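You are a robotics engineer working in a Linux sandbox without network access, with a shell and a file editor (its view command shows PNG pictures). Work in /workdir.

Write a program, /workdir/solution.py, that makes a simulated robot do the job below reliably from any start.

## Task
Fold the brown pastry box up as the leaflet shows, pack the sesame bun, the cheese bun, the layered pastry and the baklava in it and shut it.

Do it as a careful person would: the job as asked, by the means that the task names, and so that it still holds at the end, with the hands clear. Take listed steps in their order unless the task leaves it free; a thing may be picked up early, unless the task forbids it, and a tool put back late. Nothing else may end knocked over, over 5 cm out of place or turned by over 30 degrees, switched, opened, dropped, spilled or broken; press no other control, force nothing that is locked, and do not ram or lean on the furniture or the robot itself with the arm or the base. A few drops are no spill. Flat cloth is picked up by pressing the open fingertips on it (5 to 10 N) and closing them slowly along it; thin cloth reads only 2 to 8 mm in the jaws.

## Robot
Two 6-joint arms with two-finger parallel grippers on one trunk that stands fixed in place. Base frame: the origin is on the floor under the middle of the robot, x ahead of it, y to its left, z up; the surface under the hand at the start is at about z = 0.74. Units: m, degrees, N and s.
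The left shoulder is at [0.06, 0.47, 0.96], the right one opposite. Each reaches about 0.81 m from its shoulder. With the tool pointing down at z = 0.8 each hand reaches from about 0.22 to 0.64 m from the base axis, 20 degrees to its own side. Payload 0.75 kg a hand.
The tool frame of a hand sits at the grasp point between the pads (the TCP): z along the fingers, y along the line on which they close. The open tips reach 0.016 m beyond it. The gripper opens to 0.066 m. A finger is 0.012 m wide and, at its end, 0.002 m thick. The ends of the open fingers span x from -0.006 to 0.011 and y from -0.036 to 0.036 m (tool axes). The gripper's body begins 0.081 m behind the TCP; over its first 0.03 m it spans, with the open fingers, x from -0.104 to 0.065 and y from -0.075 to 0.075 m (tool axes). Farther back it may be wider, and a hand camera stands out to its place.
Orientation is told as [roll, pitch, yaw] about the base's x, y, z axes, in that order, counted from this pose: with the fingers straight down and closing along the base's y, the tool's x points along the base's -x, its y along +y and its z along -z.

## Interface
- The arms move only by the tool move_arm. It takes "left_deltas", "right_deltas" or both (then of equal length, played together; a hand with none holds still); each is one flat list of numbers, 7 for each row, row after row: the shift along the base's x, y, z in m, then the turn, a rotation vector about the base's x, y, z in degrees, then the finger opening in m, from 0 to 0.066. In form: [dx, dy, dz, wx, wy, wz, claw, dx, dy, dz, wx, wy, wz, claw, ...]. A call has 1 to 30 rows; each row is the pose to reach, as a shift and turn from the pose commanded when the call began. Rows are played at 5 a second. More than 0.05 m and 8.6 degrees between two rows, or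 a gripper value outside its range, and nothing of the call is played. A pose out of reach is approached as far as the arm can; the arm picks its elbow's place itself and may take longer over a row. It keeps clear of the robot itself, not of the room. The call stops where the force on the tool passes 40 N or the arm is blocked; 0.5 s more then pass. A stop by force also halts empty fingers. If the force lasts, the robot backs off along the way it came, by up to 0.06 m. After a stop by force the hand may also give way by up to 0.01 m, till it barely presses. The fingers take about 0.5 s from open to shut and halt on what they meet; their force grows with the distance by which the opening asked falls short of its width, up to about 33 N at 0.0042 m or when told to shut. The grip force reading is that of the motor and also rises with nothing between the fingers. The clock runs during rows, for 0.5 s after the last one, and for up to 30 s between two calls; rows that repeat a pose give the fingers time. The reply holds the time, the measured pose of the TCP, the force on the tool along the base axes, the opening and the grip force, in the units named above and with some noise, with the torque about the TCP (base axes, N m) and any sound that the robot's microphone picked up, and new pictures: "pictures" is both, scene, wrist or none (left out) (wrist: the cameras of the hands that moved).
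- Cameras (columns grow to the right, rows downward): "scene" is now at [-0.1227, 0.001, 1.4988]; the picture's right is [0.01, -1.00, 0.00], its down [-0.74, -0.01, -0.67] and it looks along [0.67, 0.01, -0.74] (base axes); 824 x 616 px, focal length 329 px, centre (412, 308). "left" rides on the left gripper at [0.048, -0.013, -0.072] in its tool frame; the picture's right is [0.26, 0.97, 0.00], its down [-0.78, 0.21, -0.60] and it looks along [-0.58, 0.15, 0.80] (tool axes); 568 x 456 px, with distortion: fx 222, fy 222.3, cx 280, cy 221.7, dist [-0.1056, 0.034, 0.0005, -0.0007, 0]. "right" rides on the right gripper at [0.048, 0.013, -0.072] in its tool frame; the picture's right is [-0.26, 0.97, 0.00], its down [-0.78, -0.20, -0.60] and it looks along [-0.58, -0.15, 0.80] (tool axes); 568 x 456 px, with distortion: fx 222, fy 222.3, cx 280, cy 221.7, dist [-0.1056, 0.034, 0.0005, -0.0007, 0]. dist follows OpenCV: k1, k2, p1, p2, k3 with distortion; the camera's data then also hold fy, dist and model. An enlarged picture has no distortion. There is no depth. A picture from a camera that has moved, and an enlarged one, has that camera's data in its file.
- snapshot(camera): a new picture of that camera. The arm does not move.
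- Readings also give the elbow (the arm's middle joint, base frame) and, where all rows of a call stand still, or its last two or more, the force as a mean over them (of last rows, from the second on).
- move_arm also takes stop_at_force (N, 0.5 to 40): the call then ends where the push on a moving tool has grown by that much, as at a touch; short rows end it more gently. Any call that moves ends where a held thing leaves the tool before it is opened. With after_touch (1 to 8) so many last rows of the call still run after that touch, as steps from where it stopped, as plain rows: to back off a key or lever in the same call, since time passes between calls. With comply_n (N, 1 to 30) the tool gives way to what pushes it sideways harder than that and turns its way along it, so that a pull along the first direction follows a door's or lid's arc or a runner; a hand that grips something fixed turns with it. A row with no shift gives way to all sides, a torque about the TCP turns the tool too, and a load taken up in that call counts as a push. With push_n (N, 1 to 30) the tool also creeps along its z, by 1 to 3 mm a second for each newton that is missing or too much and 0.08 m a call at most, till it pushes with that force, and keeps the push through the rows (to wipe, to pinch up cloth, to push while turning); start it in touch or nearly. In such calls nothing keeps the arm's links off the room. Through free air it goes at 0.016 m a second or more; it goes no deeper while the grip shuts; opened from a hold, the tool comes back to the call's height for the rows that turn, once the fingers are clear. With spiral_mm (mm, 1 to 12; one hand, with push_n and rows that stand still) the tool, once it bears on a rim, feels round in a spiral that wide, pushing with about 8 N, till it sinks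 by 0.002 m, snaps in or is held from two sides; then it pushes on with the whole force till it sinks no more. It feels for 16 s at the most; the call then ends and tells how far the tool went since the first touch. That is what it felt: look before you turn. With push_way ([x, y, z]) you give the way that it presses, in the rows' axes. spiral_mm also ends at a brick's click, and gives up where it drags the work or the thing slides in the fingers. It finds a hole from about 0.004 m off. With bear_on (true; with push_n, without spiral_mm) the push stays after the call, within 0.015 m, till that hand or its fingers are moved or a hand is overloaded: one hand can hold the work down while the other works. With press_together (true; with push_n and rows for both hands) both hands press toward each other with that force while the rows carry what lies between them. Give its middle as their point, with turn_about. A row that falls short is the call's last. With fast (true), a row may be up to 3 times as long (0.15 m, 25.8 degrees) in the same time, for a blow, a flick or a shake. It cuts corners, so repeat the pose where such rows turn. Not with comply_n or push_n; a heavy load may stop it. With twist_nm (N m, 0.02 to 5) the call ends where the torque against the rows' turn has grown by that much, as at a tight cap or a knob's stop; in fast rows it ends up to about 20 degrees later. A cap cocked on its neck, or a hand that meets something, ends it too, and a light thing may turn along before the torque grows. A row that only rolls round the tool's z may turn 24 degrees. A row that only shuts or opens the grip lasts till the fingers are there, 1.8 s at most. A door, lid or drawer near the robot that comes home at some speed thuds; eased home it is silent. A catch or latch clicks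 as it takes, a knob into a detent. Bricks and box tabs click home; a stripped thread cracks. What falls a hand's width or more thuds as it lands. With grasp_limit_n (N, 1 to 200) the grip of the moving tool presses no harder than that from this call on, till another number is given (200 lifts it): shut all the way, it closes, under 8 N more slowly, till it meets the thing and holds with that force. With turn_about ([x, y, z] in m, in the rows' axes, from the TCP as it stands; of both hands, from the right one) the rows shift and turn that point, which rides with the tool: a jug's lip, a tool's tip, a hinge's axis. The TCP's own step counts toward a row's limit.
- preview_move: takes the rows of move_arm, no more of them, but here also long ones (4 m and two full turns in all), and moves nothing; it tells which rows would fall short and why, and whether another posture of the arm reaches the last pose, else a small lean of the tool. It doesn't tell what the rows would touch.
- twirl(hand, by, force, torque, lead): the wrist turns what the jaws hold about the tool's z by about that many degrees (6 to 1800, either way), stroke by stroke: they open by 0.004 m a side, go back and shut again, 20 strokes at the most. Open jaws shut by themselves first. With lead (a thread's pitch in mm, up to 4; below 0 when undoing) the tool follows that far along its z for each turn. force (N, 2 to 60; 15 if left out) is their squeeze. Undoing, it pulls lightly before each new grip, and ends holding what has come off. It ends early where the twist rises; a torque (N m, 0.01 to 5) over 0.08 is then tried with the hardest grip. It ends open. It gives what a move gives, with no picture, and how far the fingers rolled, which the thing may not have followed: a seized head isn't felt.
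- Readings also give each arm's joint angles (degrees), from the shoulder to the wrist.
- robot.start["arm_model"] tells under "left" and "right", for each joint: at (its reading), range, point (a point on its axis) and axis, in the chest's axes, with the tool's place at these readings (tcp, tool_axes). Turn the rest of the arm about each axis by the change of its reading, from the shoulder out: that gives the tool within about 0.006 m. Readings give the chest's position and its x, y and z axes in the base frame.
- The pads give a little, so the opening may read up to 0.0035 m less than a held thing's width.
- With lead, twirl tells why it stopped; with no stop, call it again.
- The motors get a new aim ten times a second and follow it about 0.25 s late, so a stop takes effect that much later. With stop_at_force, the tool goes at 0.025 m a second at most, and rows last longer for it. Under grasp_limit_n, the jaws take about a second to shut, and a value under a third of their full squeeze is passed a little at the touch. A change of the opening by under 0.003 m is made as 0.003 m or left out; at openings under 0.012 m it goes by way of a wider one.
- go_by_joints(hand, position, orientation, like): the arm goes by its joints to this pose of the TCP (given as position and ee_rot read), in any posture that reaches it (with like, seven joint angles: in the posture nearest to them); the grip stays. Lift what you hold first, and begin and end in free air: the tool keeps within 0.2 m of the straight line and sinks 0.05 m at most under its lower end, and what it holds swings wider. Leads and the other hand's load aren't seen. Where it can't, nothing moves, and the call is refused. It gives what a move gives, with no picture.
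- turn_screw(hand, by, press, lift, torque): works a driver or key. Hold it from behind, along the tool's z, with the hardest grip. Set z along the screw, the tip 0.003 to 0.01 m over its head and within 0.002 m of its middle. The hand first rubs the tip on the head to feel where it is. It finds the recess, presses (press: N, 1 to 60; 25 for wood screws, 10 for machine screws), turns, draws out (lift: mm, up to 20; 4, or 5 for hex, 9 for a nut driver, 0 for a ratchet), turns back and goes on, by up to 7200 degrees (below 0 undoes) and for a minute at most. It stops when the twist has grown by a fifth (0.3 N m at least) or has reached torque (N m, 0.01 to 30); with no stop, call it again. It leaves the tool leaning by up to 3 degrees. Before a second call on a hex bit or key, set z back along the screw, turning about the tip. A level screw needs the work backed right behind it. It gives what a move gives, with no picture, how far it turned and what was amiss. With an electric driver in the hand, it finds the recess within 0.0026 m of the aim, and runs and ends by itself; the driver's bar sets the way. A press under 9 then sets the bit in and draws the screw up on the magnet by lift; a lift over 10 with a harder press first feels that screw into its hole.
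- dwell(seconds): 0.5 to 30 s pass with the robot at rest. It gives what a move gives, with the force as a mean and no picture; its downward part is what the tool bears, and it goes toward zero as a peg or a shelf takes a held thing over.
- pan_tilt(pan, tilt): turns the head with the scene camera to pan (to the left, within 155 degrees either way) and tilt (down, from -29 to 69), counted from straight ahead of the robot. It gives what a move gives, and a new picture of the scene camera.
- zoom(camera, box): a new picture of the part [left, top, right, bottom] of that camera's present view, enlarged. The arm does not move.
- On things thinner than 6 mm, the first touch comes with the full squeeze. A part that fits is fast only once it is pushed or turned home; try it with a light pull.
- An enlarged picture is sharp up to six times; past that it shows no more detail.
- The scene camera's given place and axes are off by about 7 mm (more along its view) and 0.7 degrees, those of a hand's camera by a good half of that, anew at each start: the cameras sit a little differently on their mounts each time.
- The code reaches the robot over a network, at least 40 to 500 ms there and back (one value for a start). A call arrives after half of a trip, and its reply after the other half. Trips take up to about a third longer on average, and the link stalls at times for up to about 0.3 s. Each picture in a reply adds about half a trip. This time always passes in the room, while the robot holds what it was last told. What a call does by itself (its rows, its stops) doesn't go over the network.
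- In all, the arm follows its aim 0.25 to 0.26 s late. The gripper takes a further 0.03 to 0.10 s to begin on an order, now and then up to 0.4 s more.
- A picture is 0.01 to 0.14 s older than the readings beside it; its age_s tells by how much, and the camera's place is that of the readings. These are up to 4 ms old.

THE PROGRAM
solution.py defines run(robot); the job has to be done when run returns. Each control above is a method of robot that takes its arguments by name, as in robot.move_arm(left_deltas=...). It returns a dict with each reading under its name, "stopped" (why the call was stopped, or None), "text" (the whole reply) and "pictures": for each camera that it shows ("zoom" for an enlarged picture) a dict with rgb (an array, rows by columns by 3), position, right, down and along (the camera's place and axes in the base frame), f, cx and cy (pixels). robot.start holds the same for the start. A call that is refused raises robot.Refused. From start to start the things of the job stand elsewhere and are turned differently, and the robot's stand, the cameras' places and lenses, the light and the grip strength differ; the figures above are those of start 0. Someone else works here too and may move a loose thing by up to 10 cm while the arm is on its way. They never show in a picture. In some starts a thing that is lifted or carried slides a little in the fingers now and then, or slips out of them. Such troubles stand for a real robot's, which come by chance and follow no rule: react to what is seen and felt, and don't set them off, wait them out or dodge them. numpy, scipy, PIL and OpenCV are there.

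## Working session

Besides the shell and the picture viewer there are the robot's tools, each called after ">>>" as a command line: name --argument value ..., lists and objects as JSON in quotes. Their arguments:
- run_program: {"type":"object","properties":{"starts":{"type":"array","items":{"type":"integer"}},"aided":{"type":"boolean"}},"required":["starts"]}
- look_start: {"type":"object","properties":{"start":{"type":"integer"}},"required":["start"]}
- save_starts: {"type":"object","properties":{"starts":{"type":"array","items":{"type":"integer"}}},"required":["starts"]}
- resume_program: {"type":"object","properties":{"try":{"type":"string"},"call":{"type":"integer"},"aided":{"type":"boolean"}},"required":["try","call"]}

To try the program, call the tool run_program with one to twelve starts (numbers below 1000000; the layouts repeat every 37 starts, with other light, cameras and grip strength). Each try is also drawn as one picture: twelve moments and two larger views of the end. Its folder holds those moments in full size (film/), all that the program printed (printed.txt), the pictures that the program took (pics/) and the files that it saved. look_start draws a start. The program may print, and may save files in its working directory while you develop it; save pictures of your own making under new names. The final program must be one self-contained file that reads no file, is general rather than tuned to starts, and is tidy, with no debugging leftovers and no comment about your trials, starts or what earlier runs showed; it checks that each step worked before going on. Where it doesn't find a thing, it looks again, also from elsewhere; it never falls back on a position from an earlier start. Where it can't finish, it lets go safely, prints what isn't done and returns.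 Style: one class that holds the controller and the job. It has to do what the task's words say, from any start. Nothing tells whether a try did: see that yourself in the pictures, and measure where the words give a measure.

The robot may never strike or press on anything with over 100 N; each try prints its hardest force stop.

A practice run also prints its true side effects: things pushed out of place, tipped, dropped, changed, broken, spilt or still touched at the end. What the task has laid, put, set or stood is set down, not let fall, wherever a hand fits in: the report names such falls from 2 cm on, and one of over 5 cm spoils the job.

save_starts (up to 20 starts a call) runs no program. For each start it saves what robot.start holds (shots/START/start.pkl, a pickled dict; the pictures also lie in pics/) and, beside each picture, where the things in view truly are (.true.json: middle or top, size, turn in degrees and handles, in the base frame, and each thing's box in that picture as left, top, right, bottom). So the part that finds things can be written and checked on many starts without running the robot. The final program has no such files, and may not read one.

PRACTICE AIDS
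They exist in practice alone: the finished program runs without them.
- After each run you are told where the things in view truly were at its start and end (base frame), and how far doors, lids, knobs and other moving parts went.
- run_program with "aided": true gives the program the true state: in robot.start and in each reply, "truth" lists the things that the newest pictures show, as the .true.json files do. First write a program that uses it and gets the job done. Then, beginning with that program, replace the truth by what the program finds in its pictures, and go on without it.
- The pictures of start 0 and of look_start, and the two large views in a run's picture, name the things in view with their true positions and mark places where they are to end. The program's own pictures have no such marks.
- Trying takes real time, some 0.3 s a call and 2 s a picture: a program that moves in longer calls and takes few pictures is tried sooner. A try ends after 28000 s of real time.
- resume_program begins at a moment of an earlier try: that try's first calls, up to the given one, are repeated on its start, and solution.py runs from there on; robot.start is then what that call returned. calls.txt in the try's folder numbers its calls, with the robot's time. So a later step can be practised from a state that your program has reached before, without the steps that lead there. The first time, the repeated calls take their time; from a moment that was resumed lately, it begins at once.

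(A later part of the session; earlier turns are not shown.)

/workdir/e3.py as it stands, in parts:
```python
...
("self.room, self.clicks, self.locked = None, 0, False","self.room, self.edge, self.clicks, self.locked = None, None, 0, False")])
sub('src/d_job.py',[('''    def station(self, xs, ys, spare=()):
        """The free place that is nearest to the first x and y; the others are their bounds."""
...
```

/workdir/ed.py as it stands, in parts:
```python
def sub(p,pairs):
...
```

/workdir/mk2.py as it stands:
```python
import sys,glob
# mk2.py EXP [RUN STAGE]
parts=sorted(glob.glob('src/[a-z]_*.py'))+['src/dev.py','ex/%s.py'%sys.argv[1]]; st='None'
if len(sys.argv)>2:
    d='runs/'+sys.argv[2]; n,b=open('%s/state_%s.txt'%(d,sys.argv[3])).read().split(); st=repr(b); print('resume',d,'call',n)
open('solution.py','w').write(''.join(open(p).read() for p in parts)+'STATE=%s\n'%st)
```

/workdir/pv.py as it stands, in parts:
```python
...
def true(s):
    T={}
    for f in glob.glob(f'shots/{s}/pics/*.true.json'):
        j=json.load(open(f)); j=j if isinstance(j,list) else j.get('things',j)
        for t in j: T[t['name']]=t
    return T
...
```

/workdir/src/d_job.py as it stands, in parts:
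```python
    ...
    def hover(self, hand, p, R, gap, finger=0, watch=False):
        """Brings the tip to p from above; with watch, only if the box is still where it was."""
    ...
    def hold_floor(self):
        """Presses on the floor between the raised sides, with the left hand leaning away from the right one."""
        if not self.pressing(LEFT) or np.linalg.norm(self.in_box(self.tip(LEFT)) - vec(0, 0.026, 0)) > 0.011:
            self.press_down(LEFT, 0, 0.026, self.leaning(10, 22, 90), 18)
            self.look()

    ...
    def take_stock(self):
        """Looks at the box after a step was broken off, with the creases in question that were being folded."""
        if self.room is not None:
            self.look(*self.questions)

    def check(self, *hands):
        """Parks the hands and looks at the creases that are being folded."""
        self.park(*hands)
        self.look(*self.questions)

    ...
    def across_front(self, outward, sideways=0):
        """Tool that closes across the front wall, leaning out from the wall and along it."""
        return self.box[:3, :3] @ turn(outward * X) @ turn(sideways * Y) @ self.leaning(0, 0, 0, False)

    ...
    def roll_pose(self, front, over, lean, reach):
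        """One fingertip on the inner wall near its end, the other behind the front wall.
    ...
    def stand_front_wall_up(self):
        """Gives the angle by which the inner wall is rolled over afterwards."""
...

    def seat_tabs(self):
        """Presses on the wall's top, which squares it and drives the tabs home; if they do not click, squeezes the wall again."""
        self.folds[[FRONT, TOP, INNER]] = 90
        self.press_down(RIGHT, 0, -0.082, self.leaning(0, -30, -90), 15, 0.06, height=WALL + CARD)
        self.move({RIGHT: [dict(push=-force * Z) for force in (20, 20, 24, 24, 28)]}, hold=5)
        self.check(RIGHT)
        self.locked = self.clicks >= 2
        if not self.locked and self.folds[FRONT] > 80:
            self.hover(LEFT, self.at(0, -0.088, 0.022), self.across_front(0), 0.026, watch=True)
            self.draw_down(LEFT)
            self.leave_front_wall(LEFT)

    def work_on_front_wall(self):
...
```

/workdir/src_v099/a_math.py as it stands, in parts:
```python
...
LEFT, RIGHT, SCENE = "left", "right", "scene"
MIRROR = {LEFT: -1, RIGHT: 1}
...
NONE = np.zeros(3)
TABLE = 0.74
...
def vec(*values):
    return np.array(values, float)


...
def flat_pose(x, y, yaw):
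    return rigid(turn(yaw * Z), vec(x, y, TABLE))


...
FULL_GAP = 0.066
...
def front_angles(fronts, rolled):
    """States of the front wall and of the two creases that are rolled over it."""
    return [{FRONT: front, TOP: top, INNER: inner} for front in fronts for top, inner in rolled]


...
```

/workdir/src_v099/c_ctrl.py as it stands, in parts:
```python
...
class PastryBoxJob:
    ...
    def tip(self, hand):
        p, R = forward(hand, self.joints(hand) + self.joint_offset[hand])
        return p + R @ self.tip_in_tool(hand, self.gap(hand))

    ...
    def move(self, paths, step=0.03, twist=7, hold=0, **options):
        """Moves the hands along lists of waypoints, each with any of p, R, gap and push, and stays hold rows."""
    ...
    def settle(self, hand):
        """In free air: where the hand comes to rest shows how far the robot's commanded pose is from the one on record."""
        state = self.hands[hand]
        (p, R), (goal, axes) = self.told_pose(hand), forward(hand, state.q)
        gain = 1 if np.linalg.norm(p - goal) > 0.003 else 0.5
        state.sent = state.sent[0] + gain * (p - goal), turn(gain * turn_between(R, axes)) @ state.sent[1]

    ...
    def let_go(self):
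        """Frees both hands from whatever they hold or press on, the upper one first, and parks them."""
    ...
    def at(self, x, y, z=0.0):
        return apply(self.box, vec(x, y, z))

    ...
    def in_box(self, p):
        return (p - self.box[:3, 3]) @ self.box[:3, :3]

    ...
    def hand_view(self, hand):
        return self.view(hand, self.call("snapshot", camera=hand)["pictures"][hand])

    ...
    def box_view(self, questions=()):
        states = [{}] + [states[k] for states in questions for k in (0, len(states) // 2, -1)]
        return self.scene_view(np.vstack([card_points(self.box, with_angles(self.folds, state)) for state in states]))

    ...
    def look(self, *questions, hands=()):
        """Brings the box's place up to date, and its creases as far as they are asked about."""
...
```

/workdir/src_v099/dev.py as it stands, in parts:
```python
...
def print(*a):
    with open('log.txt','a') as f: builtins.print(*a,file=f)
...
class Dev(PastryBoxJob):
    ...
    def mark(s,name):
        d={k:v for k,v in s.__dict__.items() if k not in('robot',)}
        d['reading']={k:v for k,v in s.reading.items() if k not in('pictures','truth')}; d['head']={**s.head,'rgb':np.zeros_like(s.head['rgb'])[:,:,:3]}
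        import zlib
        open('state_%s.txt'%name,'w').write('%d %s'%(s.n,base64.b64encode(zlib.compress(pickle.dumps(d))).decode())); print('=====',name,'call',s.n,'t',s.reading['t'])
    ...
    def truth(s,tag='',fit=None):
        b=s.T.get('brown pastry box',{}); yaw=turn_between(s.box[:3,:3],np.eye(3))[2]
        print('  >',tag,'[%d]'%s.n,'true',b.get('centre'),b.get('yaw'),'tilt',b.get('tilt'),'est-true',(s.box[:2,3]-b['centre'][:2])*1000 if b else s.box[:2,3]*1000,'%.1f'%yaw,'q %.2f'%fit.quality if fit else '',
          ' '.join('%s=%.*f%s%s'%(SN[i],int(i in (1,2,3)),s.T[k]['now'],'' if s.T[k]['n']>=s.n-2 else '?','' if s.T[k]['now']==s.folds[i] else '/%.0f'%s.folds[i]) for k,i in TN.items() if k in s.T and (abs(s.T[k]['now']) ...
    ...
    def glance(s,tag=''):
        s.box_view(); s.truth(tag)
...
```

>>> resume_program --try "runs/099_start24" --call 195 --aided true

```text
start 24: the program ran to its end; ended at 651 s after 140 calls; force stops 0; side effects: none; picture: runs/103_start24/film.png
truly, at the start (base frame, m): brown pastry box middle [0.403, -0.021, 0.741], turned 15.0 degrees; sesame bun middle [0.332, -0.276, 0.759], turned -139.0 degrees; brown pastry box inside top [0.402, -0.019, 0.743], turned 15.0 degrees; cheese bun middle [0.338, -0.408, 0.759], turned -139.0 degrees; layered pastry middle [0.27, -0.329, 0.757], turned -139.0 degrees; baklava middle [0.4, -0.355, 0.756], turned -139.0 degrees; brown pastry box left side middle [0.293, -0.049, 0.741], turned to 0.0 degrees (shut 90.0, open 0.0); brown pastry box left back ear middle [0.264, 0.065, 0.741], turned to 0.0 degrees (shut 90.0, open 0.0); brown pastry box back wall middle [0.373, 0.094, 0.741], turned to -0.0 degrees (shut 90.0, open 0.0); pastry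 pan middle [0.335, -0.342, 0.744], turned -139.0 degrees; brown pastry box left front ear middle [0.323, -0.163, 0.741], turned to -0.0 degrees (shut 90.0, open 0.0); brown pastry box front wall middle [0.432, -0.135, 0.741], turned to -0.0 degrees (shut 90.0, open 0.0); brown pastry box left lid wing middle [0.244, 0.181, 0.741], turned to 0.0 degrees (shut 90.0, open 0.0); brown pastry box wall top middle [0.44, -0.164, 0.741], turned to -0.0 degrees (shut 90.0, open 0.0); brown pastry box lid middle [0.344, 0.203, 0.741], turned to 0.0 degrees (shut 90.0, open 0.0); brown pastry box right side middle [0.512, 0.008, 0.741], turned to 0.0 degrees (shut 90.0, open 0.0)
truly, at the end (base frame, m): brown pastry box middle [0.359, 0.153, 0.741], turned 1.0 degrees; sesame bun middle [0.332, -0.276, 0.759], turned -139.0 degrees; brown pastry box inside top [0.359, 0.155, 0.743], turned 1.0 degrees; cheese bun middle [0.338, -0.408, 0.759], turned -139.0 degrees; layered pastry middle [0.27, -0.329, 0.757], turned -139.0 degrees; baklava middle [0.4, -0.355, 0.756], turned -139.0 degrees; brown pastry box lid flap middle [0.354, 0.492, 0.746], turned to 0.1 degrees (shut 90.0, open 0.0); brown pastry box left lid wing middle [0.253, 0.386, 0.746], turned to 1.3 degrees (shut 90.0, open 0.0); brown pastry box lid middle [0.356, 0.384, 0.745], turned to -1.8 degrees (shut 90.0, open 0.0); pastry pan middle [0.335, -0.342, 0.744], turned -139.0 degrees; brown pastry box right lid wing middle [0.458, 0.389, 0.745], turned to 0.1 degrees (shut 90.0, open 0.0); brown pastry box left back ear middle [0.3, 0.241, 0.769], turned to 87.9 degrees (shut 90.0, open 0.0); brown pastry box back wall middle [0.357, 0.271, 0.743], turned to 2.6 degrees (shut 90.0, open 0.0); red napkin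 middle [0.579, 0.575, 0.761], its own corners [[0.563, 0.575, 0.751], [0.668, 0.58, 0.741], [0.531, 0.512, 0.752], [0.474, 0.561, 0.741]], 18% lying open; brown pastry box right back ear middle [0.415, 0.243, 0.769], turned to 87.5 degrees (shut 90.0, open 0.0)
truly, parts that move: brown pastry box left side turns from 90 (shut) to 0 (open) degrees: 0 at the start, 0 to 90.2 on the way, 89 at the end; brown pastry box left back ear turns from 90 (shut) to 0 (open) degrees: 0 at the start, 0 to 88.3 on the way, 87.9 at the end; brown pastry box back wall turns from 90 (shut) to 0 (open) degrees: -0 at the start, -0 to 2.6 on the way, 2.6 at the end; brown pastry box left front ear turns from 90 (shut) to 0 (open) degrees: -0 at the start, -0 to 90.4 on the way, 86.5 at the end; brown pastry box front wall turns from 90 (shut) to 0 (open) degrees: -0 at the start, -0 to 90.5 on the way, 51.7 at the end; brown pastry box left lid wing turns from 90 (shut) to 0 (open) degrees: 0 at the start, 0 to 1.3 on the way, 1.3 at the end; brown pastry box wall top turns from 90 (shut) to 0 (open) degrees: -0 at the start, -0 to 68.9 on the way, 20.4 at the end; brown pastry box lid turns from 90 (shut) to 0 (open) degrees: 0 at the start, -2.1 to 0 on the way, -1.8 at the end
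```

```bash
cd /workdir && grep -v "confirm_box\|hold_floor\|bring_to" runs/103_start24/log.txt | cut -c1-235 | sed 's/bw=.*//; s/true .*tilt//' | head -70
```

```text
SETTLE left [ 4.3 -2.9  6.3]
  > look:experiment [163]  0 est-true [-0.2  0.2] -0.1 q 0.87 fw=-0.0/49 top=-0.1/21 in=0.0/67 
[166] hover:1092 l B [-3.2 25.6 19.5] err [-2.9 -0.3  0.4] F [1.1 0.3 0.9] g 0.0 q [ 30  30 111  41  42  91]
[167] press_down:1107 l B [-3.  27.   4.1] err [-2.7  1.  -1.1] F [ 0.8 -0.5 16.8] g 0.0 q [ 30  32 111  42  40  90]
[170] hover:1092 r B [   0.  -101.3   69.8] err [0.  0.9 2.5] F [1.1 0.5 2.6] g 64.4 q [50 41 90 60 28  2]
[171] stand_front_wall_up:1390 r B [ -1.7 -48.4  75. ] err [-1.7 -3.  -0.5] F [ -7.7 -18.9   7.6] g 65.9 q [53 47 76 47 31 19]
[172] roll_inner_wall:1403 r B [  1.  -57.7  31.4] err [ 1.  24.8 10.9] F [ 4.3 12.4  0. ] g 43.2 q [ 71  59  52 -33  58  86]
[173] roll_inner_wall:1404 r B [  1.1 -57.5  30.6] err [ 1.1 25.  10.1] F [-3.5 -6.4  7.6] g 42.8 q [ 71  60  51 -33  60  85]
[174] leave_front_wall:1424 r B [ -0.3 -82.6  24.9] err [-0.3  0.9 -1.6] F [ 0.9  0.7 -1.8] g 49.7 q [ 71  60  50 -32  60  85]
  > look:check [179]  0 est-true [ 0.2 -0.5] 0.3 q 0.82 fw=49.4?/47 top=20.0?/13 in=65.5?/76 
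[182] hover:1092 l B [-1.5 23.7 20. ] err [-1.5 -1.8  0.9] F [ 0.3 -0.3  1.7] g 0.7 q [ 30  30 111  41  42  92]
[183] press_down:1107 l B [-1.3 25.3  4.1] err [-1.3 -0.1 -1.1] F [ 2.2 -2.2 17.8] g 0.7 q [ 30  32 111  43  40  90]
[186] hover:1092 r B [   0.1 -104.6   67.8] err [ 0.1 -0.5  1.9] F [-0.1  0.9  2.1] g 64.1 q [49 41 90 60 28  1]
[187] stand_front_wall_up:1390 r B [ -4.  -45.4  75.9] err [-4.   0.   0.4] F [ -7.  -13.6   4.3] g 64.8 q [54 47 76 48 31 19]
STOPPED stopped in row 8 (right hand): the held thing left the tool; the commanded pose is now the measured one []
STOPPED stopped in row 7 (right hand): the held thing left the tool; the commanded pose is now the measured one []
STOPPED stopped in row 7 (right hand): the held thing left the tool; the commanded pose is now the measured one []
[191] roll_inner_wall:1403 r B [ -0.2 -80.   20.5] err [-0.2  2.5  0. ] F [ 3.3 10.4 -4.3] g 11.5 q [ 70  59  53 -33  58  86]
[192] roll_inner_wall:1404 r B [ -1.1 -82.2  20.2] err [-1.1  0.3 -0.3] F [-3.1 -8.7  3. ] g 8.3 q [ 71  60  52 -33  59  85]
[193] roll_inner_wall:1407 r B [ -1.7 -86.1  21. ] err [-0.6  0.2  0.7] F [ 2.1  5.2 -4.2] g 8.6 q [ 71  60  53 -33  59  86]
  > before [195]  0 est-true [-1.5 -5.6] 0.4  fw=90.0/47 top=63.3/13 in=113.5/76 
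   grip 14.6
[196] draw_down:1415 r B [ -1.9 -86.4  21.4] err [-0.9 -0.   1.1] F [0.4 0.1 0.3] g 8.6 q [ 71  60  53 -33  59  86]
[197] draw_down:1418 r B [ -1.6 -86.   16.9] err [-0.5  0.3  3.9] F [-1.4 -3.4 18.4] g 8.6 q [ 71  60  53 -34  59  86]
  > stroke0 [199]  0 est-true [-0.5 -5.6] 0.4  fw=90.3/47 top=65.0/13 in=114.8/76 
   grip 14.4
[200] draw_down:1879 r B [ -4.1 -86.1  22.5] err [-3.   0.2 -3.5] F [ 1.7  5.3 -3.6] g 13.0 q [ 71  59  53 -33  60  86]
  > up [202]  0 est-true [-0.5 -5.6] 0.4  fw=90.0/47 top=63.1/13 in=113.1/76 
   grip 0.8
[203] draw_down:1880 r B [ -5.5 -87.1  23.6] err [-4.4 -0.8 -2.4] F [-0.2 -0.5  0.1] g 8.6 q [ 71  59  53 -32  60  85]
  > grip [205]  0 est-true [-0.5 -4.6] 0.4  fw=90.3/47 top=63.9/13 in=115.8/76 
   grip 12.4
[206] draw_down:1881 r B [ -5.3 -86.7   9.7] err [-4.2 -0.4 -5.3] F [-0.2 -0.2 17.5] g 9.0 q [ 71  61  53 -33  58  86]
  > stroke10 [208]  0 est-true [-0.5 -4.6] 0.4  fw=90.2/47 top=65.9/13 in=114.0/76 
   grip 13.7
[209] draw_down:1879 r B [ -5.  -85.3  22. ] err [-3.9  1.  -4. ] F [ 3.8 10.  -0.5] g 13.3 q [ 71  59  53 -33  59  85]
  > up [211]  0 est-true [-0.5 -4.6] 0.4  fw=89.8/47 top=62.4/13 in=111.7/76 
   grip 1.9
[212] draw_down:1880 r B [ -5.1 -87.2  22.3] err [-4.  -0.9 -3.7] F [ 1.5  5.2 -0.1] g 8.6 q [ 71  59  53 -33  60  85]
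  > grip [214]  0 est-true [-0.5 -4.6] 0.4  fw=90.3/47 top=62.8/13 in=116.9/76 
   grip 12.0
[215] draw_down:1881 r B [ -5.6 -86.7   8.2] err [-4.5 -0.4 -6.8] F [ 1.3  2.9 20.6] g 8.6 q [ 71  61  53 -33  59  86]
  > stroke13 [217]  0 est-true [ 0.5 -4.6] 0.4  fw=90.2/47 top=64.9/13 in=114.9/76 
   grip 12.2
[218] draw_down:1879 r B [ -4.9 -85.7  20.8] err [-3.8  0.6 -5.2] F [ 1.8  8.6 -4.4] g 13.0 q [ 71  60  53 -33  59  86]
  > up [220]  0 est-true [ 0.5 -4.6] 0.4  fw=89.9/47 top=61.9/13 in=112.6/76 
   grip 1.9
[221] draw_down:1880 r B [ -4.8 -87.4  20.9] err [-3.7 -1.1 -5.1] F [ 3.1  7.7 -0.4] g 8.3 q [ 71  59  53 -33  59  85]
  > grip [223]  0 est-true [ 0.5 -4.6] 0.4  fw=90.4/47 top=62.7/13 in=117.0/76 
   grip 18.6
[224] draw_down:1881 r B [ -5.3 -87.   11.2] err [-4.2 -0.7 -3.8] F [-0.4 -1.5 25.7] g 8.6 q [ 71  60  53 -33  59  86]
  > stroke17 [226]  0 est-true [ 0.5 -4.6] 0.4  fw=90.2/47 top=65.3/13 in=114.5/76 
   grip 20.0
[227] draw_down:1879 r B [ -4.7 -85.6  23.4] err [-3.7  0.7 -2.6] F [ 1.9  5.4 -3.9] g 13.7 q [ 71  59  53 -33  59  85]
  > up [229]  0 est-true [ 0.5 -4.6] 0.4  fw=89.7/47 top=62.6/13 in=110.9/76 
   grip 1.0
[230] draw_down:1880 r B [ -4.6 -87.3  23.6] err [-3.5 -0.9 -2.4] F [1.  6.3 0.4] g 8.3 q [ 71  59  53 -33  59  85]
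  > grip [232]  0 est-true [ 0.5 -4.6] 0.4  fw=90.3/47 top=63.5/13 in=116.2/76 
   grip 20.3
[233] draw_down:1881 r B [ -5.8 -87.1   8.3] err [-4.7 -0.8 -6.7] F [-0.5 -1.8 26.3] g 8.6 q [ 71  61  53 -33  59  86]
  > stroke20 [235]  0 est-true [ 0.5 -3.6] 0.4  fw=90.1/47 top=68.0/13 in=112.0/76 
   grip 17.7
[236] leave_front_wall:1424 r B [ -4.4 -81.6  19.8] err [-3.3  3.7 -1.2] F [ 0.7  6.5 -2.8] g 49.7 q [ 71  60  52 -33  59  85]
SETTLE left [ 3.4 -2.6  6.5]
  > look:check [241]  0 est-true [-0.7 -0.9] -0.1 q 0.85 fw=51.8?/48 top=20.0?/26 in=70.6?/70 
[244] hover:1092 l B [-1.8 24.9 20.3] err [-1.5 -1.   1.2] F [-0.2 -1.1  2. ] g 0.0 q [ 30  30 111  41  42  92]
[245] press_down:1107 l B [-3.3 25.5  4. ] err [-3.  -0.5 -1.2] F [-0.1  0.2 22. ] g 0.0 q [ 31  32 111  43  40  90]
[248] hover:1092 r B [  -3.6 -102.5   67.3] err [-3.6  1.4  1.1] F [0.7 1.2 2.5] g 64.1 q [50 40 91 62 27  0]
[249] stand_front_wall_up:1390 r B [ -4.6 -45.2  76.6] err [-4.6  0.2  1.1] F [ -7.  -16.3   6.5] g 65.2 q [54 46 77 48 30 19]
STOPPED stopped in row 8 (right hand): the held thing left the tool; the commanded pose is now the measured one []
```

```bash
cd /workdir && cat > ex/r24d.py <<'E'
def experiment(b):
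    for h in MIRROR: b.settle(h)
    b.box=flat_pose(.35,.145,0); b.folds[[FRONT,TOP,INNER]]=50,30,30
    sprung = front_angles(range(15, 76, 3), [(top, inner) for top in (5, 30, 55) for inner in range(5, 80, 10)])
    b.look(sprung)
    old=b.draw_down
    def peek(tag):
        b.hand_view(RIGHT); b.truth(tag); print('   grip',b.reading['right_gripper_force'])
    def draw_down(hand):
        peek('before')
        old(hand); peek('stroke0')
        m=dict(b.__dict__); del b.__dict__['draw_down']; b.mark('drawn%d'%b.n); b.draw_down=draw_down
        for force,push in ((7,9),(10,12),(13,16)):
            if b.clicks>=2: break
            p=b.hands[hand].p
            b.move({hand:[dict(push=NONE),dict(gap=0.013),{},dict(p=vec(*p[:2],TABLE+0.044))]},step=0.005,hold=1); peek('up')
            b.move({hand:dict(gap=0.0)},hold=4,grasp_limit_n=force); peek('grip')
            for z in (0.036,0.028,0.020,0.013):
                b.move({hand:dict(p=vec(*p[:2],TABLE+z),push=-push*Z)},step=0.003); peek('stroke%d'%force)
    b.draw_down=draw_down
    b.questions=[sprung + front_angles((87, 90), ((75, 104), (90, 90)))]
    for _ in range(2):
        if b.clicks<2:
            try: b.work_on_front_wall()
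            except Setback as e: print('SETBACK',e); b.let_go(); b.take_stock()
    b.glance('end'); print('DONE',b.clicks)
E
python3 mk2.py r24d 100_start24 s3
```

```text
resume runs/100_start24 call 162
```

>>> resume_program --try "runs/099_start24" --call 195 --aided true

```text
start 24: the program ran to its end; ended at 582 s after 77 calls; force stops 0; side effects: none; picture: runs/104_start24/film.png
truly, at the start (base frame, m): brown pastry box middle [0.403, -0.021, 0.741], turned 15.0 degrees; sesame bun middle [0.332, -0.276, 0.759], turned -139.0 degrees; brown pastry box inside top [0.402, -0.019, 0.743], turned 15.0 degrees; cheese bun middle [0.338, -0.408, 0.759], turned -139.0 degrees; layered pastry middle [0.27, -0.329, 0.757], turned -139.0 degrees; baklava middle [0.4, -0.355, 0.756], turned -139.0 degrees; brown pastry box left side middle [0.293, -0.049, 0.741], turned to 0.0 degrees (shut 90.0, open 0.0); brown pastry box left back ear middle [0.264, 0.065, 0.741], turned to 0.0 degrees (shut 90.0, open 0.0); brown pastry box back wall middle [0.373, 0.094, 0.741], turned to -0.0 degrees (shut 90.0, open 0.0); pastry pan middle [0.335, -0.342, 0.744], turned -139.0 degrees; brown pastry box left front ear middle [0.323, -0.163, 0.741], turned to -0.0 degrees (shut 90.0, open 0.0); brown pastry box front wall middle [0.432, -0.135, 0.741], turned to -0.0 degrees (shut 90.0, open 0.0); brown pastry box left lid wing middle [0.244, 0.181, 0.741], turned to 0.0 degrees (shut 90.0, open 0.0); brown pastry box wall top middle [0.44, -0.164, 0.741], turned to -0.0 degrees (shut 90.0, open 0.0); brown pastry box lid middle [0.344, 0.203, 0.741], turned to 0.0 degrees (shut 90.0, open 0.0); brown pastry box right side middle [0.512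, 0.008, 0.741], turned to 0.0 degrees (shut 90.0, open 0.0)
truly, at the end (base frame, m): brown pastry box middle [0.361, 0.154, 0.741], turned 1.0 degrees; sesame bun middle [0.332, -0.276, 0.759], turned -139.0 degrees; brown pastry box inside top [0.361, 0.156, 0.743], turned 1.0 degrees; cheese bun middle [0.338, -0.408, 0.759], turned -139.0 degrees; layered pastry middle [0.27, -0.329, 0.757], turned -139.0 degrees; baklava middle [0.4, -0.355, 0.756], turned -139.0 degrees; brown pastry box lid flap middle [0.353, 0.494, 0.745], turned to 0.1 degrees (shut 90.0, open 0.0); brown pastry box left lid wing middle [0.253, 0.387, 0.745], turned to 1.3 degrees (shut 90.0, open 0.0); brown pastry box lid middle [0.355, 0.386, 0.744], turned to -2.0 degrees (shut 90.0, open 0.0); pastry pan middle [0.335, -0.342, 0.744], turned -139.0 degrees; brown pastry box right lid wing middle [0.458, 0.392, 0.744], turned to 0.1 degrees (shut 90.0, open 0.0); brown pastry box left back ear middle [0.302, 0.242, 0.768], turned to 88.1 degrees (shut 90.0, open 0.0); brown pastry box back wall middle [0.358, 0.273, 0.743], turned to 2.4 degrees (shut 90.0, open 0.0); red napkin middle [0.579, 0.575, 0.761], its own corners [[0.563, 0.575, 0.751], [0.668, 0.58, 0.741], [0.531, 0.512, 0.752], [0.474, 0.561, 0.741]], 18% lying open; brown pastry box right back ear middle [0.416, 0.245, 0.768], turned to 87.7 degrees (shut 90.0, open 0.0)
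truly, parts that move: brown pastry box left side turns from 90 (shut) to 0 (open) degrees: 0 at the start, 0 to 90 on the way, 89.5 at the end; brown pastry box left back ear turns from 90 (shut) to 0 (open) degrees: 0 at the start, 0 to 88.3 on the way, 88.1 at the end; brown pastry box back wall turns from 90 (shut) to 0 (open) degrees: -0 at the start, -0 to 2.4 on the way, 2.4 at the end; brown pastry box left front ear turns from 90 (shut) to 0 (open) degrees: -0 at the start, -0 to 90.3 on the way, 87 at the end; brown pastry box front wall turns from 90 (shut) to 0 (open) degrees: -0 at the start, -0 to 90.5 on the way, 51.9 at the end; brown pastry box left lid wing turns from 90 (shut) to 0 (open) degrees: 0 at the start, 0 to 1.3 on the way, 1.3 at the end; brown pastry box wall top turns from 90 (shut) to 0 (open) degrees: -0 at the start, -0 to 66.1 on the way, 31.7 at the end; brown pastry box lid turns from 90 (shut) to 0 (open) degrees: 0 at the start, -2.1 to 0 on the way, -2 at the end
```

```bash
cd /workdir && grep -v "confirm_box\|hold_floor\|bring_to\|hover\|press_down\|STOPPED" runs/104_start24/log.txt | cut -c1-235 | sed 's/bw=.*//; s/true .*tilt//; s/ q \[.*//; s/0 est-true.*fw/fw/' | head -70
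```

```text
SETTLE left [ 4.3 -2.9  6.3]
  > look:experiment [163]  fw=-0.0/49 top=-0.1/21 in=0.0/67 
[171] stand_front_wall_up:1390 r B [ -1.7 -49.   75.4] err [-1.7 -3.6 -0.1] F [ -9.1 -20.2   8.8] g 65.9
[172] roll_inner_wall:1403 r B [  2.4 -57.4  31. ] err [ 2.4 25.1 10.5] F [ 6.7 15.   0.2] g 42.8
[173] roll_inner_wall:1404 r B [  2.3 -57.3  30.3] err [ 2.3 25.2  9.8] F [-1.7 -4.7  6. ] g 42.8
[174] leave_front_wall:1424 r B [  0.7 -82.2  25.6] err [ 0.7  1.3 -0.9] F [ 0.9  5.1 -2. ] g 50.0
  > look:check [179]  fw=49.5?/47 top=20.2?/15 in=66.0?/75 
[187] stand_front_wall_up:1390 r B [ -2.9 -46.   74.2] err [-2.9 -0.6 -1.3] F [ -6.  -12.9   4. ] g 64.8
[190] roll_inner_wall:1403 r B [  2.  -80.6  20.8] err [2.  1.9 0.3] F [ 4.1  9.8 -3.4] g 11.9
[191] roll_inner_wall:1404 r B [  1.5 -82.   21. ] err [1.5 0.5 0.5] F [ -3.8 -12.    3.1] g 8.6
[192] roll_inner_wall:1407 r B [  1.5 -86.2  20.4] err [-0.   0.1 -0.6] F [ 1.1  5.7 -3. ] g 7.9
  > before [193]  fw=90.2/47 top=65.0/15 in=114.8/75 
   grip 33.4
[194] draw_down:1415 r B [  1.5 -86.2  20.4] err [-0.   0.1 -0.6] F [2.3 6.1 0.1] g 8.6
[195] draw_down:1418 r B [ -0.6 -86.7   8.5] err [-2.  -0.4 -4.5] F [-0.1  0.8 11.4] g 9.0
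  > stroke0 [196]  fw=90.2/47 top=66.1/15 in=113.8/75 
   grip 6.1
===== drawn196 call 196 t 536.7
[197] draw_down:1880 r B [ -1.1 -85.6  39.7] err [-2.6  0.7 -4.3] F [1.9 9.  0.9] g 13.3
  > up [198]  fw=89.5/47 top=58.6/15 in=110.5/75 
   grip 2.3
[199] draw_down:1881 r B [ -1.1 -86.9  39.8] err [-2.6 -0.6 -4.2] F [1.6 5.8 0. ] g 9.7
  > grip [200]  fw=90.3/47 top=58.9/15 in=117.6/75 
   grip 4.4
[201] draw_down:1883 r B [ -2.2 -87.3  28.9] err [-3.6 -1.  -7.1] F [ 0.3 -0.5  7.3] g 9.0
  > stroke7 [202]  fw=90.3/47 top=63.3/15 in=116.4/75 
   grip 4.9
[203] draw_down:1883 r B [ -3.1 -87.4  20.7] err [-4.6 -1.1 -7.3] F [-0.3 -0.7  6.5] g 9.4
  > stroke7 [204]  fw=90.3/47 top=63.7/15 in=116.0/75 
   grip 5.8
[205] draw_down:1883 r B [ -2.6 -87.4  13.5] err [-4.1 -1.1 -6.5] F [0.6 2.1 8.6] g 9.4
  > stroke7 [206]  fw=90.3/47 top=63.9/15 in=115.8/75 
   grip 6.2
[207] draw_down:1883 r B [ -2.8 -87.2   8.5] err [-4.3 -0.9 -4.5] F [-3.4 -5.6 11.6] g 9.4
  > stroke7 [208]  fw=90.3/47 top=64.1/15 in=115.7/75 
   grip 5.7
[209] draw_down:1880 r B [ -2.3 -86.3  39.4] err [-3.8 -0.  -4.6] F [2.  3.6 0.5] g 13.3
  > up [210]  fw=89.5/47 top=57.6/15 in=111.8/75 
   grip 2.5
[211] draw_down:1881 r B [ -2.1 -87.4  39.7] err [-3.6 -1.1 -4.3] F [ 0.6  2.1 -0.1] g 7.9
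  > grip [212]  fw=90.5/47 top=59.6/15 in=119.9/75 
   grip 18.0
[213] draw_down:1883 r B [ -2.1 -86.6  38.9] err [-3.6 -0.3  2.9] F [-5.8 -9.5 21.9] g 8.3
  > stroke10 [214]  fw=90.5/47 top=60.3/15 in=119.2/75 
   grip 18.6
[215] draw_down:1883 r B [ -1.3 -86.8  36.6] err [-2.8 -0.5  8.6] F [ -6.1 -10.4  24.4] g 8.6
  > stroke10 [216]  fw=90.5/47 top=60.9/15 in=118.6/75 
   grip 19.0
[217] draw_down:1883 r B [  0.1 -86.7  31.1] err [-1.4 -0.4 11.1] F [-5.1 -9.7 25. ] g 8.6
  > stroke10 [218]  fw=90.5/47 top=61.2/15 in=118.4/75 
   grip 19.7
[219] draw_down:1883 r B [  1.2 -86.7  25.1] err [-0.3 -0.4 12.1] F [ -5.9 -11.4  25.6] g 8.6
  > stroke10 [220]  fw=90.4/47 top=61.6/15 in=118.0/75 
   grip 20.7
[221] draw_down:1880 r B [ -0.4 -85.9  39.9] err [-1.9  0.4 -4.1] F [ 2.3  7.3 -5.1] g 13.3
  > up [222]  fw=89.5/47 top=58.0/15 in=111.4/75 
   grip 2.2
[223] draw_down:1881 r B [ -1.5 -87.5  40.3] err [-2.9 -1.2 -3.7] F [ 1.6  1.7 -0.4] g 8.3
  > grip [224]  fw=90.5/47 top=59.4/15 in=119.8/75 
   grip 10.9
[225] draw_down:1883 r B [ -1.1 -87.4  30.3] err [-2.6 -1.1 -5.7] F [ 1.5  4.2 15.8] g 9.0
  > stroke13 [226]  fw=90.4/47 top=61.6/15 in=118.0/75 
   grip 13.0
[227] draw_down:1883 r B [ -1.5 -87.4  21.6] err [-3.  -1.1 -6.4] F [ 1.3  1.1 16.2] g 9.0
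  > stroke13 [228]  fw=90.4/47 top=62.5/15 in=117.1/75 
   grip 13.0
[229] draw_down:1883 r B [ -2.1 -87.5  14. ] err [-3.5 -1.2 -6. ] F [-1.4 -2.4 16.3] g 9.4
  > stroke13 [230]  fw=90.3/47 top=64.1/15 in=115.7/75 
   grip 13.4
[231] draw_down:1883 r B [ -1.5 -87.5   8.6] err [-3.  -1.2 -4.4] F [-0.2  2.  17.2] g 8.6
```

```bash
cd /workdir && python3 - <<'E'
from ed import sub
sub('src/d_job.py',[('''    def seat_tabs(self):
''','''    def smooth_front_wall(self):
        """Strokes the sprung wall out flat again; an inner crease that has been bent too far keeps the tabs off the slots."""
        self.hold_floor()
        R = self.across_front(0, -32)
        track = ((-0.058, 0.056), (-0.1, 0.056), (-0.13, 0.04), (-0.155, 0.036), (-0.175, 0.026), (-0.185, 0.014), (-0.188, 0.006))
        self.hover(RIGHT, self.at(0, *track[0]), R, FULL_GAP, 1)
        self.move({RIGHT: [dict(p=self.at(0, *point)) for point in track[1:]] + [dict(push=-8 * Z)]}, step=0.01, hold=12)
        self.move({RIGHT: [dict(push=NONE), dict(p=self.at(0, -0.175, 0.035)), dict(p=self.at(0, -0.14, 0.075))]}, step=0.015)
        self.folds[[FRONT, TOP, INNER]] = 24, 15, 35
        self.check(RIGHT)

    def seat_tabs(self):
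''')])
E
cat > ex/r24e.py <<'E'
def experiment(b):
    for h in MIRROR: b.settle(h)
    b.box=flat_pose(.35,.145,0); b.folds[[FRONT,TOP,INNER]]=50,30,30
    sprung = front_angles(range(15, 76, 3), [(top, inner) for top in (5, 30, 55) for inner in range(5, 80, 10)])
    b.look(sprung)
    b.questions=[sprung + front_angles((87, 90), ((75, 104), (90, 90)))]
    b.smooth_front_wall(); b.glance('smoothed'); b.mark('smooth')
    for _ in range(2):
        if b.clicks<2:
            try: b.work_on_front_wall()
            except Setback as e: print('SETBACK',e); b.let_go(); b.take_stock()
    b.glance('end'); print('DONE',b.clicks)
E
python3 mk2.py r24e 100_start24 s3; cat > lg4.sh <<'E'
grep -v "confirm_box\|hold_floor\|bring_to\|press_down" runs/$1/log.txt | cut -c1-235 | sed 's/bw=.*//; s/true .*tilt//; s/0 est-true.*fw/fw/' | head -${2:-60}
E
```

```text
resume runs/100_start24 call 162
```

>>> resume_program --try "runs/099_start24" --call 195 --aided true

```text
start 24: the program ran to its end; ended at 582 s after 53 calls; force stops 0; side effects: none; picture: runs/105_start24/film.png
truly, at the start (base frame, m): brown pastry box middle [0.403, -0.021, 0.741], turned 15.0 degrees; sesame bun middle [0.332, -0.276, 0.759], turned -139.0 degrees; brown pastry box inside top [0.402, -0.019, 0.743], turned 15.0 degrees; cheese bun middle [0.338, -0.408, 0.759], turned -139.0 degrees; layered pastry middle [0.27, -0.329, 0.757], turned -139.0 degrees; baklava middle [0.4, -0.355, 0.756], turned -139.0 degrees; brown pastry box left side middle [0.293, -0.049, 0.741], turned to 0.0 degrees (shut 90.0, open 0.0); brown pastry box left back ear middle [0.264, 0.065, 0.741], turned to 0.0 degrees (shut 90.0, open 0.0); brown pastry box back wall middle [0.373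, 0.094, 0.741], turned to -0.0 degrees (shut 90.0, open 0.0); pastry pan middle [0.335, -0.342, 0.744], turned -139.0 degrees; brown pastry box left front ear middle [0.323, -0.163, 0.741], turned to -0.0 degrees (shut 90.0, open 0.0); brown pastry box front wall middle [0.432, -0.135, 0.741], turned to -0.0 degrees (shut 90.0, open 0.0); brown pastry box left lid wing middle [0.244, 0.181, 0.741], turned to 0.0 degrees (shut 90.0, open 0.0); brown pastry box wall top middle [0.44, -0.164, 0.741], turned to -0.0 degrees (shut 90.0, open 0.0); brown pastry box lid middle [0.344, 0.203, 0.741], turned to 0.0 degrees (shut 90.0, open 0.0); brown pastry box right side middle [0.512, 0.008, 0.741], turned to 0.0 degrees (shut 90.0, open 0.0)
truly, at the end (base frame, m): brown pastry box middle [0.362, 0.149, 0.741], turned 0.0 degrees; sesame bun middle [0.332, -0.276, 0.759], turned -139.0 degrees; brown pastry box inside top [0.362, 0.151, 0.743], turned 0.0 degrees; cheese bun middle [0.338, -0.408, 0.759], turned -139.0 degrees; layered pastry middle [0.27, -0.329, 0.757], turned -139.0 degrees; baklava middle [0.4, -0.355, 0.756], turned -139.0 degrees; brown pastry box lid flap middle [0.361, 0.489, 0.746], turned to 0.1 degrees (shut 90.0, open 0.0); brown pastry box left lid wing middle [0.259, 0.384, 0.745], turned to 1.3 degrees (shut 90.0, open 0.0); brown pastry box lid middle [0.362, 0.38, 0.745], turned to -2.0 degrees (shut 90.0, open 0.0); pastry pan middle [0.335, -0.342, 0.744], turned -139.0 degrees; brown pastry box right lid wing middle [0.464, 0.384, 0.745], turned to 0.1 degrees (shut 90.0, open 0.0); brown pastry box left back ear middle [0.305, 0.238, 0.767], turned to 88.2 degrees (shut 90.0, open 0.0); brown pastry box back wall middle [0.362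, 0.267, 0.743], turned to 2.5 degrees (shut 90.0, open 0.0); red napkin middle [0.579, 0.575, 0.761], its own corners [[0.563, 0.575, 0.751], [0.668, 0.58, 0.741], [0.531, 0.512, 0.752], [0.474, 0.561, 0.741]], 18% lying open; brown pastry box right back ear middle [0.418, 0.239, 0.767], turned to 87.8 degrees (shut 90.0, open 0.0)
truly, parts that move: brown pastry box left side turns from 90 (shut) to 0 (open) degrees: 0 at the start, 0 to 92 on the way, 91.6 at the end; brown pastry box left back ear turns from 90 (shut) to 0 (open) degrees: 0 at the start, 0 to 88.3 on the way, 88.2 at the end; brown pastry box back wall turns from 90 (shut) to 0 (open) degrees: -0 at the start, -0 to 2.7 on the way, 2.5 at the end; brown pastry box left front ear turns from 90 (shut) to 0 (open) degrees: -0 at the start, -0 to 110.8 on the way, 88.1 at the end; brown pastry box front wall turns from 90 (shut) to 0 (open) degrees: -0 at the start, -0 to 79.7 on the way, 38.3 at the end; brown pastry box left lid wing turns from 90 (shut) to 0 (open) degrees: 0 at the start, 0 to 1.3 on the way, 1.3 at the end; brown pastry box wall top turns from 90 (shut) to 0 (open) degrees: -0 at the start, -6.4 to 75.9 on the way, 34 at the end; brown pastry box lid turns from 90 (shut) to 0 (open) degrees: 0 at the start, -2.1 to 0 on the way, -2 at the end
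```

```bash
cd /workdir && sh lg4.sh 105_start24
```

```text
SETTLE left [ 4.3 -2.9  6.3]
  > look:experiment [163]  fw=-0.0/49 top=-0.1/21 in=0.0/67 
[166] hover:1092 l B [-3.  25.8 20. ] err [-2.7 -0.2  0.9] F [1.1 0.1 1.2] g 0.0 q [ 30  30 111  41  43  91]
[170] hover:1092 r B [  0.4 -57.9  59.8] err [0.4 0.1 3.8] F [-1.9 -6.5  2.7] g 65.9 q [ 70  55  55 -32  61  84]
[172] smooth_front_wall:1434 r B [  -2.1 -183.6    7.6] err [-2.1  4.4  1.6] F [-0.8  2.3 12.1] g 65.9 q [ 65  40  97 -48  37 103]
[173] smooth_front_wall:1435 r B [   2.1 -141.    76.8] err [ 2.1 -1.   1.8] F [-1.9 -3.9  0.6] g 65.9 q [ 67  38  84 -37  49  91]
  > look:check [177]  fw=13.2/14 top=9.4/8 in=18.0/15 
  > smoothed [178]  fw=13.2/14 top=9.4/8 in=18.0?/15 
===== smooth call 178 t 501.4
[182] hover:1092 l B [86.7 50.2 41. ] err [0.2 0.4 1. ] F [ 0.6 -1.   1.2] g 25.9 q [ 20  31 105  49  42  78]
[183] grip_wall:1165 l B [86.8 50.7 39.8] err [ 0.3  1.  -0.2] F [ 0.8 -0.2  3.5] g 2.2 q [ 20  31 105  50  41  77]
[186] hover:1092 r B [ -16.4 -116.5   19.1] err [-2.   0.7 -0.4] F [-0.3  0.6  2.3] g 0.0 q [ 54  44  85  37  29 117]
[188] crease_by_tipping:1242 l B [ 89.  -27.6 135.2] err [1.5 2.9 2.6] F [-6.7  8.3  2.8] g 2.2 q [ 45  51  44  -9 101 137]
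[189] crease_by_tipping:1244 l B [88.2 31.  85.7] err [ 0.7  3.2 -0.2] F [ 4.2 -2.1 -1.7] g 2.2 q [ 31  30  91  14  56 117]
[190] crease_by_tipping:1245 r B [ -13.  -156.3   73.9] err [ 1.3  1.  -0.8] F [ 2.3  3.8 -1.8] g 0.0 q [ 51  33  94  36  32 115]
[191] crease_by_tipping:1246 l B [87.5 50.2 40.3] err [-0.   0.2  0.3] F [-0.6  0.9  3.4] g 2.2 q [ 20  32 104  49  42  78]
[192] release_wall:1168 l B [87.4 50.  39.6] err [-0.1  0.  -0.4] F [ 1.  -0.4  2.1] g 25.9 q [ 20  32 105  49  41  78]
  > look:check [198]  fw=19.1?/19 top=9.6?/8 in=18.0?/18 
[201] hover:1092 l B [-1.4 25.5 19.8] err [-1.6 -0.7  0.6] F [-0.2  0.1  2.4] g 0.0 q [ 31  30 110  40  43  92]
[205] hover:1092 r B [   1.3 -217.7   27.6] err [ 1.3 -1.1  1.7] F [ 0.  -0.5  0.9] g 11.9 q [ 42  34 108  67  26 -13]
[206] stand_front_wall_up:1390 r B [  2.9 -87.6 103.3] err [ 2.9 -2.5  0. ] F [-3.1 -5.4  1.2] g 63.7 q [51 38 84 40 33 25]
[207] roll_inner_wall:1403 r B [  3.7 -66.   60.4] err [ 3.7 16.5 39.9] F [ 0.2  4.5 14.9] g 10.8 q [ 71  56  53 -35  58  87]
[208] roll_inner_wall:1404 r B [  4.5 -69.3  59.6] err [ 4.5 13.2 39.1] F [ -6.2 -11.2  23.1] g 4.3 q [ 71  57  51 -35  60  87]
[209] leave_front_wall:1424 r B [  3.5 -68.2  61.7] err [ 3.5 15.3 35.2] F [ 0.1 -1.5 10.1] g 49.3 q [ 71  57  51 -34  60  86]
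  > look:check [214]  fw=38.3?/37 top=34.0?/11 in=27.1?/50 
  > end [215]  fw=38.3?/37 top=34.0?/11 in=27.1?/50 
DONE 0
```

```bash
cd /workdir && cat > ex/r24f.py <<'E'
def experiment(b):
    for h in MIRROR: b.settle(h)
    b.box=flat_pose(.35,.145,0); b.folds[[FRONT,TOP,INNER]]=50,30,30
    sprung = front_angles(range(15, 76, 3), [(top, inner) for top in (5, 30, 55) for inner in range(5, 80, 10)])
    b.look(sprung)
    def peek(tag):
        b.hand_view(RIGHT); b.box_view(); b.truth(tag); print('   left',b.in_box(b.tip(LEFT))*1e3,b.reading['left_ft_force'])
    self=b
    self.hold_floor(); peek('held')
    over = self.stand_front_wall_up(); peek('up')
    stages = ((35, 35, 0.043), (55, 34, 0.043), (75, 32, 0.043), (90, 26, 0.042), (105, 18, 0.042), (120, 10, 0.042),
                  (135, 5, 0.042), (150, 2, 0.042), (160, 0, 0.041), (170, 0, 0.038), (180, 0, 0.034))
    for stage in stages:
        if stage[0]>over+5:
            self.move({RIGHT: self.roll_pose(90,*stage)}, step=0.01, twist=6, grasp_limit_n=200); peek('st%d g%.1f'%(stage[0],self.hands[RIGHT].gap*1e3))
E
python3 mk2.py r24f 100_start24 s3
```

```text
resume runs/100_start24 call 162
```

>>> resume_program --try "runs/099_start24" --call 195 --aided true

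```text
start 24: the program ran to its end; ended at 500 s after 37 calls; force stops 0; side effects: pastry box is still touched; pastry box front is still touched; pastry box roll is still touched; pastry box inner is still touched; picture: runs/106_start24/film.png
truly, at the start (base frame, m): brown pastry box middle [0.403, -0.021, 0.741], turned 15.0 degrees; sesame bun middle [0.332, -0.276, 0.759], turned -139.0 degrees; brown pastry box inside top [0.402, -0.019, 0.743], turned 15.0 degrees; cheese bun middle [0.338, -0.408, 0.759], turned -139.0 degrees; layered pastry middle [0.27, -0.329, 0.757], turned -139.0 degrees; baklava middle [0.4, -0.355, 0.756], turned -139.0 degrees; brown pastry box left side middle [0.293, -0.049, 0.741], turned to 0.0 degrees (shut 90.0, open 0.0); brown pastry box left back ear middle [0.264, 0.065, 0.741], turned to 0.0 degrees (shut 90.0, open 0.0); brown pastry box back wall middle [0.373, 0.094, 0.741], turned to -0.0 degrees (shut 90.0, open 0.0); pastry pan middle [0.335, -0.342, 0.744], turned -139.0 degrees; brown pastry box left front ear middle [0.323, -0.163, 0.741], turned to -0.0 degrees (shut 90.0, open 0.0); brown pastry box front wall middle [0.432, -0.135, 0.741], turned to -0.0 degrees (shut 90.0, open 0.0); brown pastry box left lid wing middle [0.244, 0.181, 0.741], turned to 0.0 degrees (shut 90.0, open 0.0); brown pastry box wall top middle [0.44, -0.164, 0.741], turned to -0.0 degrees (shut 90.0, open 0.0); brown pastry box lid middle [0.344, 0.203, 0.741], turned to 0.0 degrees (shut 90.0, open 0.0); brown pastry box right side middle [0.512, 0.008, 0.741], turned to 0.0 degrees (shut 90.0, open 0.0)
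truly, at the end (base frame, m): brown pastry box middle [0.36, 0.152, 0.741], turned 1.0 degrees; sesame bun middle [0.332, -0.276, 0.759], turned -139.0 degrees; brown pastry box inside top [0.36, 0.154, 0.743], turned 1.0 degrees; layered pastry middle [0.27, -0.329, 0.757], turned -139.0 degrees; brown pastry box inner wall middle [0.362, 0.075, 0.79], turned to 120.7 degrees (shut 90.0, open 0.0); brown pastry box front wall middle [0.362, 0.056, 0.768], turned to 80.6 degrees (shut 90.0, open 0.0); brown pastry box wall top middle [0.362, 0.051, 0.797], turned to 3.3 degrees (shut 90.0, open 0.0); brown pastry box left front ear middle [0.305, 0.062, 0.768], turned to 89.1 degrees (shut 90.0, open 0.0); brown pastry box left back ear middle [0.301, 0.24, 0.768], turned to 88.2 degrees (shut 90.0, open 0.0); brown pastry box right back ear middle [0.415, 0.243, 0.768], turned to 87.8 degrees (shut 90.0, open 0.0); brown pastry box back wall middle [0.357, 0.27, 0.743], turned to 2.4 degrees (shut 90.0, open 0.0); brown pastry box left side middle [0.274, 0.15, 0.768], turned to 90.1 degrees (shut 90.0, open 0.0); brown pastry box right side middle [0.446, 0.154, 0.768], turned to 90.2 degrees (shut 90.0, open 0.0); brown pastry box lid middle [0.355, 0.383, 0.744], turned to -2.0 degrees (shut 90.0, open 0.0); brown pastry box left lid wing middle [0.252, 0.385, 0.745], turned to 1.3 degrees (shut 90.0, open 0.0); brown pastry box right lid wing middle [0.458, 0.389, 0.744], turned to 0.1 degrees (shut 90.0, open 0.0)
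truly, parts that move: brown pastry box left side turns from 90 (shut) to 0 (open) degrees: 0 at the start, 0 to 90.1 on the way, 90.1 at the end; brown pastry box left back ear turns from 90 (shut) to 0 (open) degrees: 0 at the start, 0 to 88.3 on the way, 88.2 at the end; brown pastry box back wall turns from 90 (shut) to 0 (open) degrees: -0 at the start, -0 to 2.4 on the way, 2.4 at the end; brown pastry box left front ear turns from 90 (shut) to 0 (open) degrees: -0 at the start, -0 to 89.4 on the way, 89.1 at the end; brown pastry box front wall turns from 90 (shut) to 0 (open) degrees: -0 at the start, -0 to 80.6 on the way, 80.6 at the end; brown pastry box left lid wing turns from 90 (shut) to 0 (open) degrees: 0 at the start, 0 to 1.3 on the way, 1.3 at the end; brown pastry box wall top turns from 90 (shut) to 0 (open) degrees: -0 at the start, -0 to 62.2 on the way, 3.3 at the end; brown pastry box lid turns from 90 (shut) to 0 (open) degrees: 0 at the start, -2.1 to 0 on the way, -2 at the end
```

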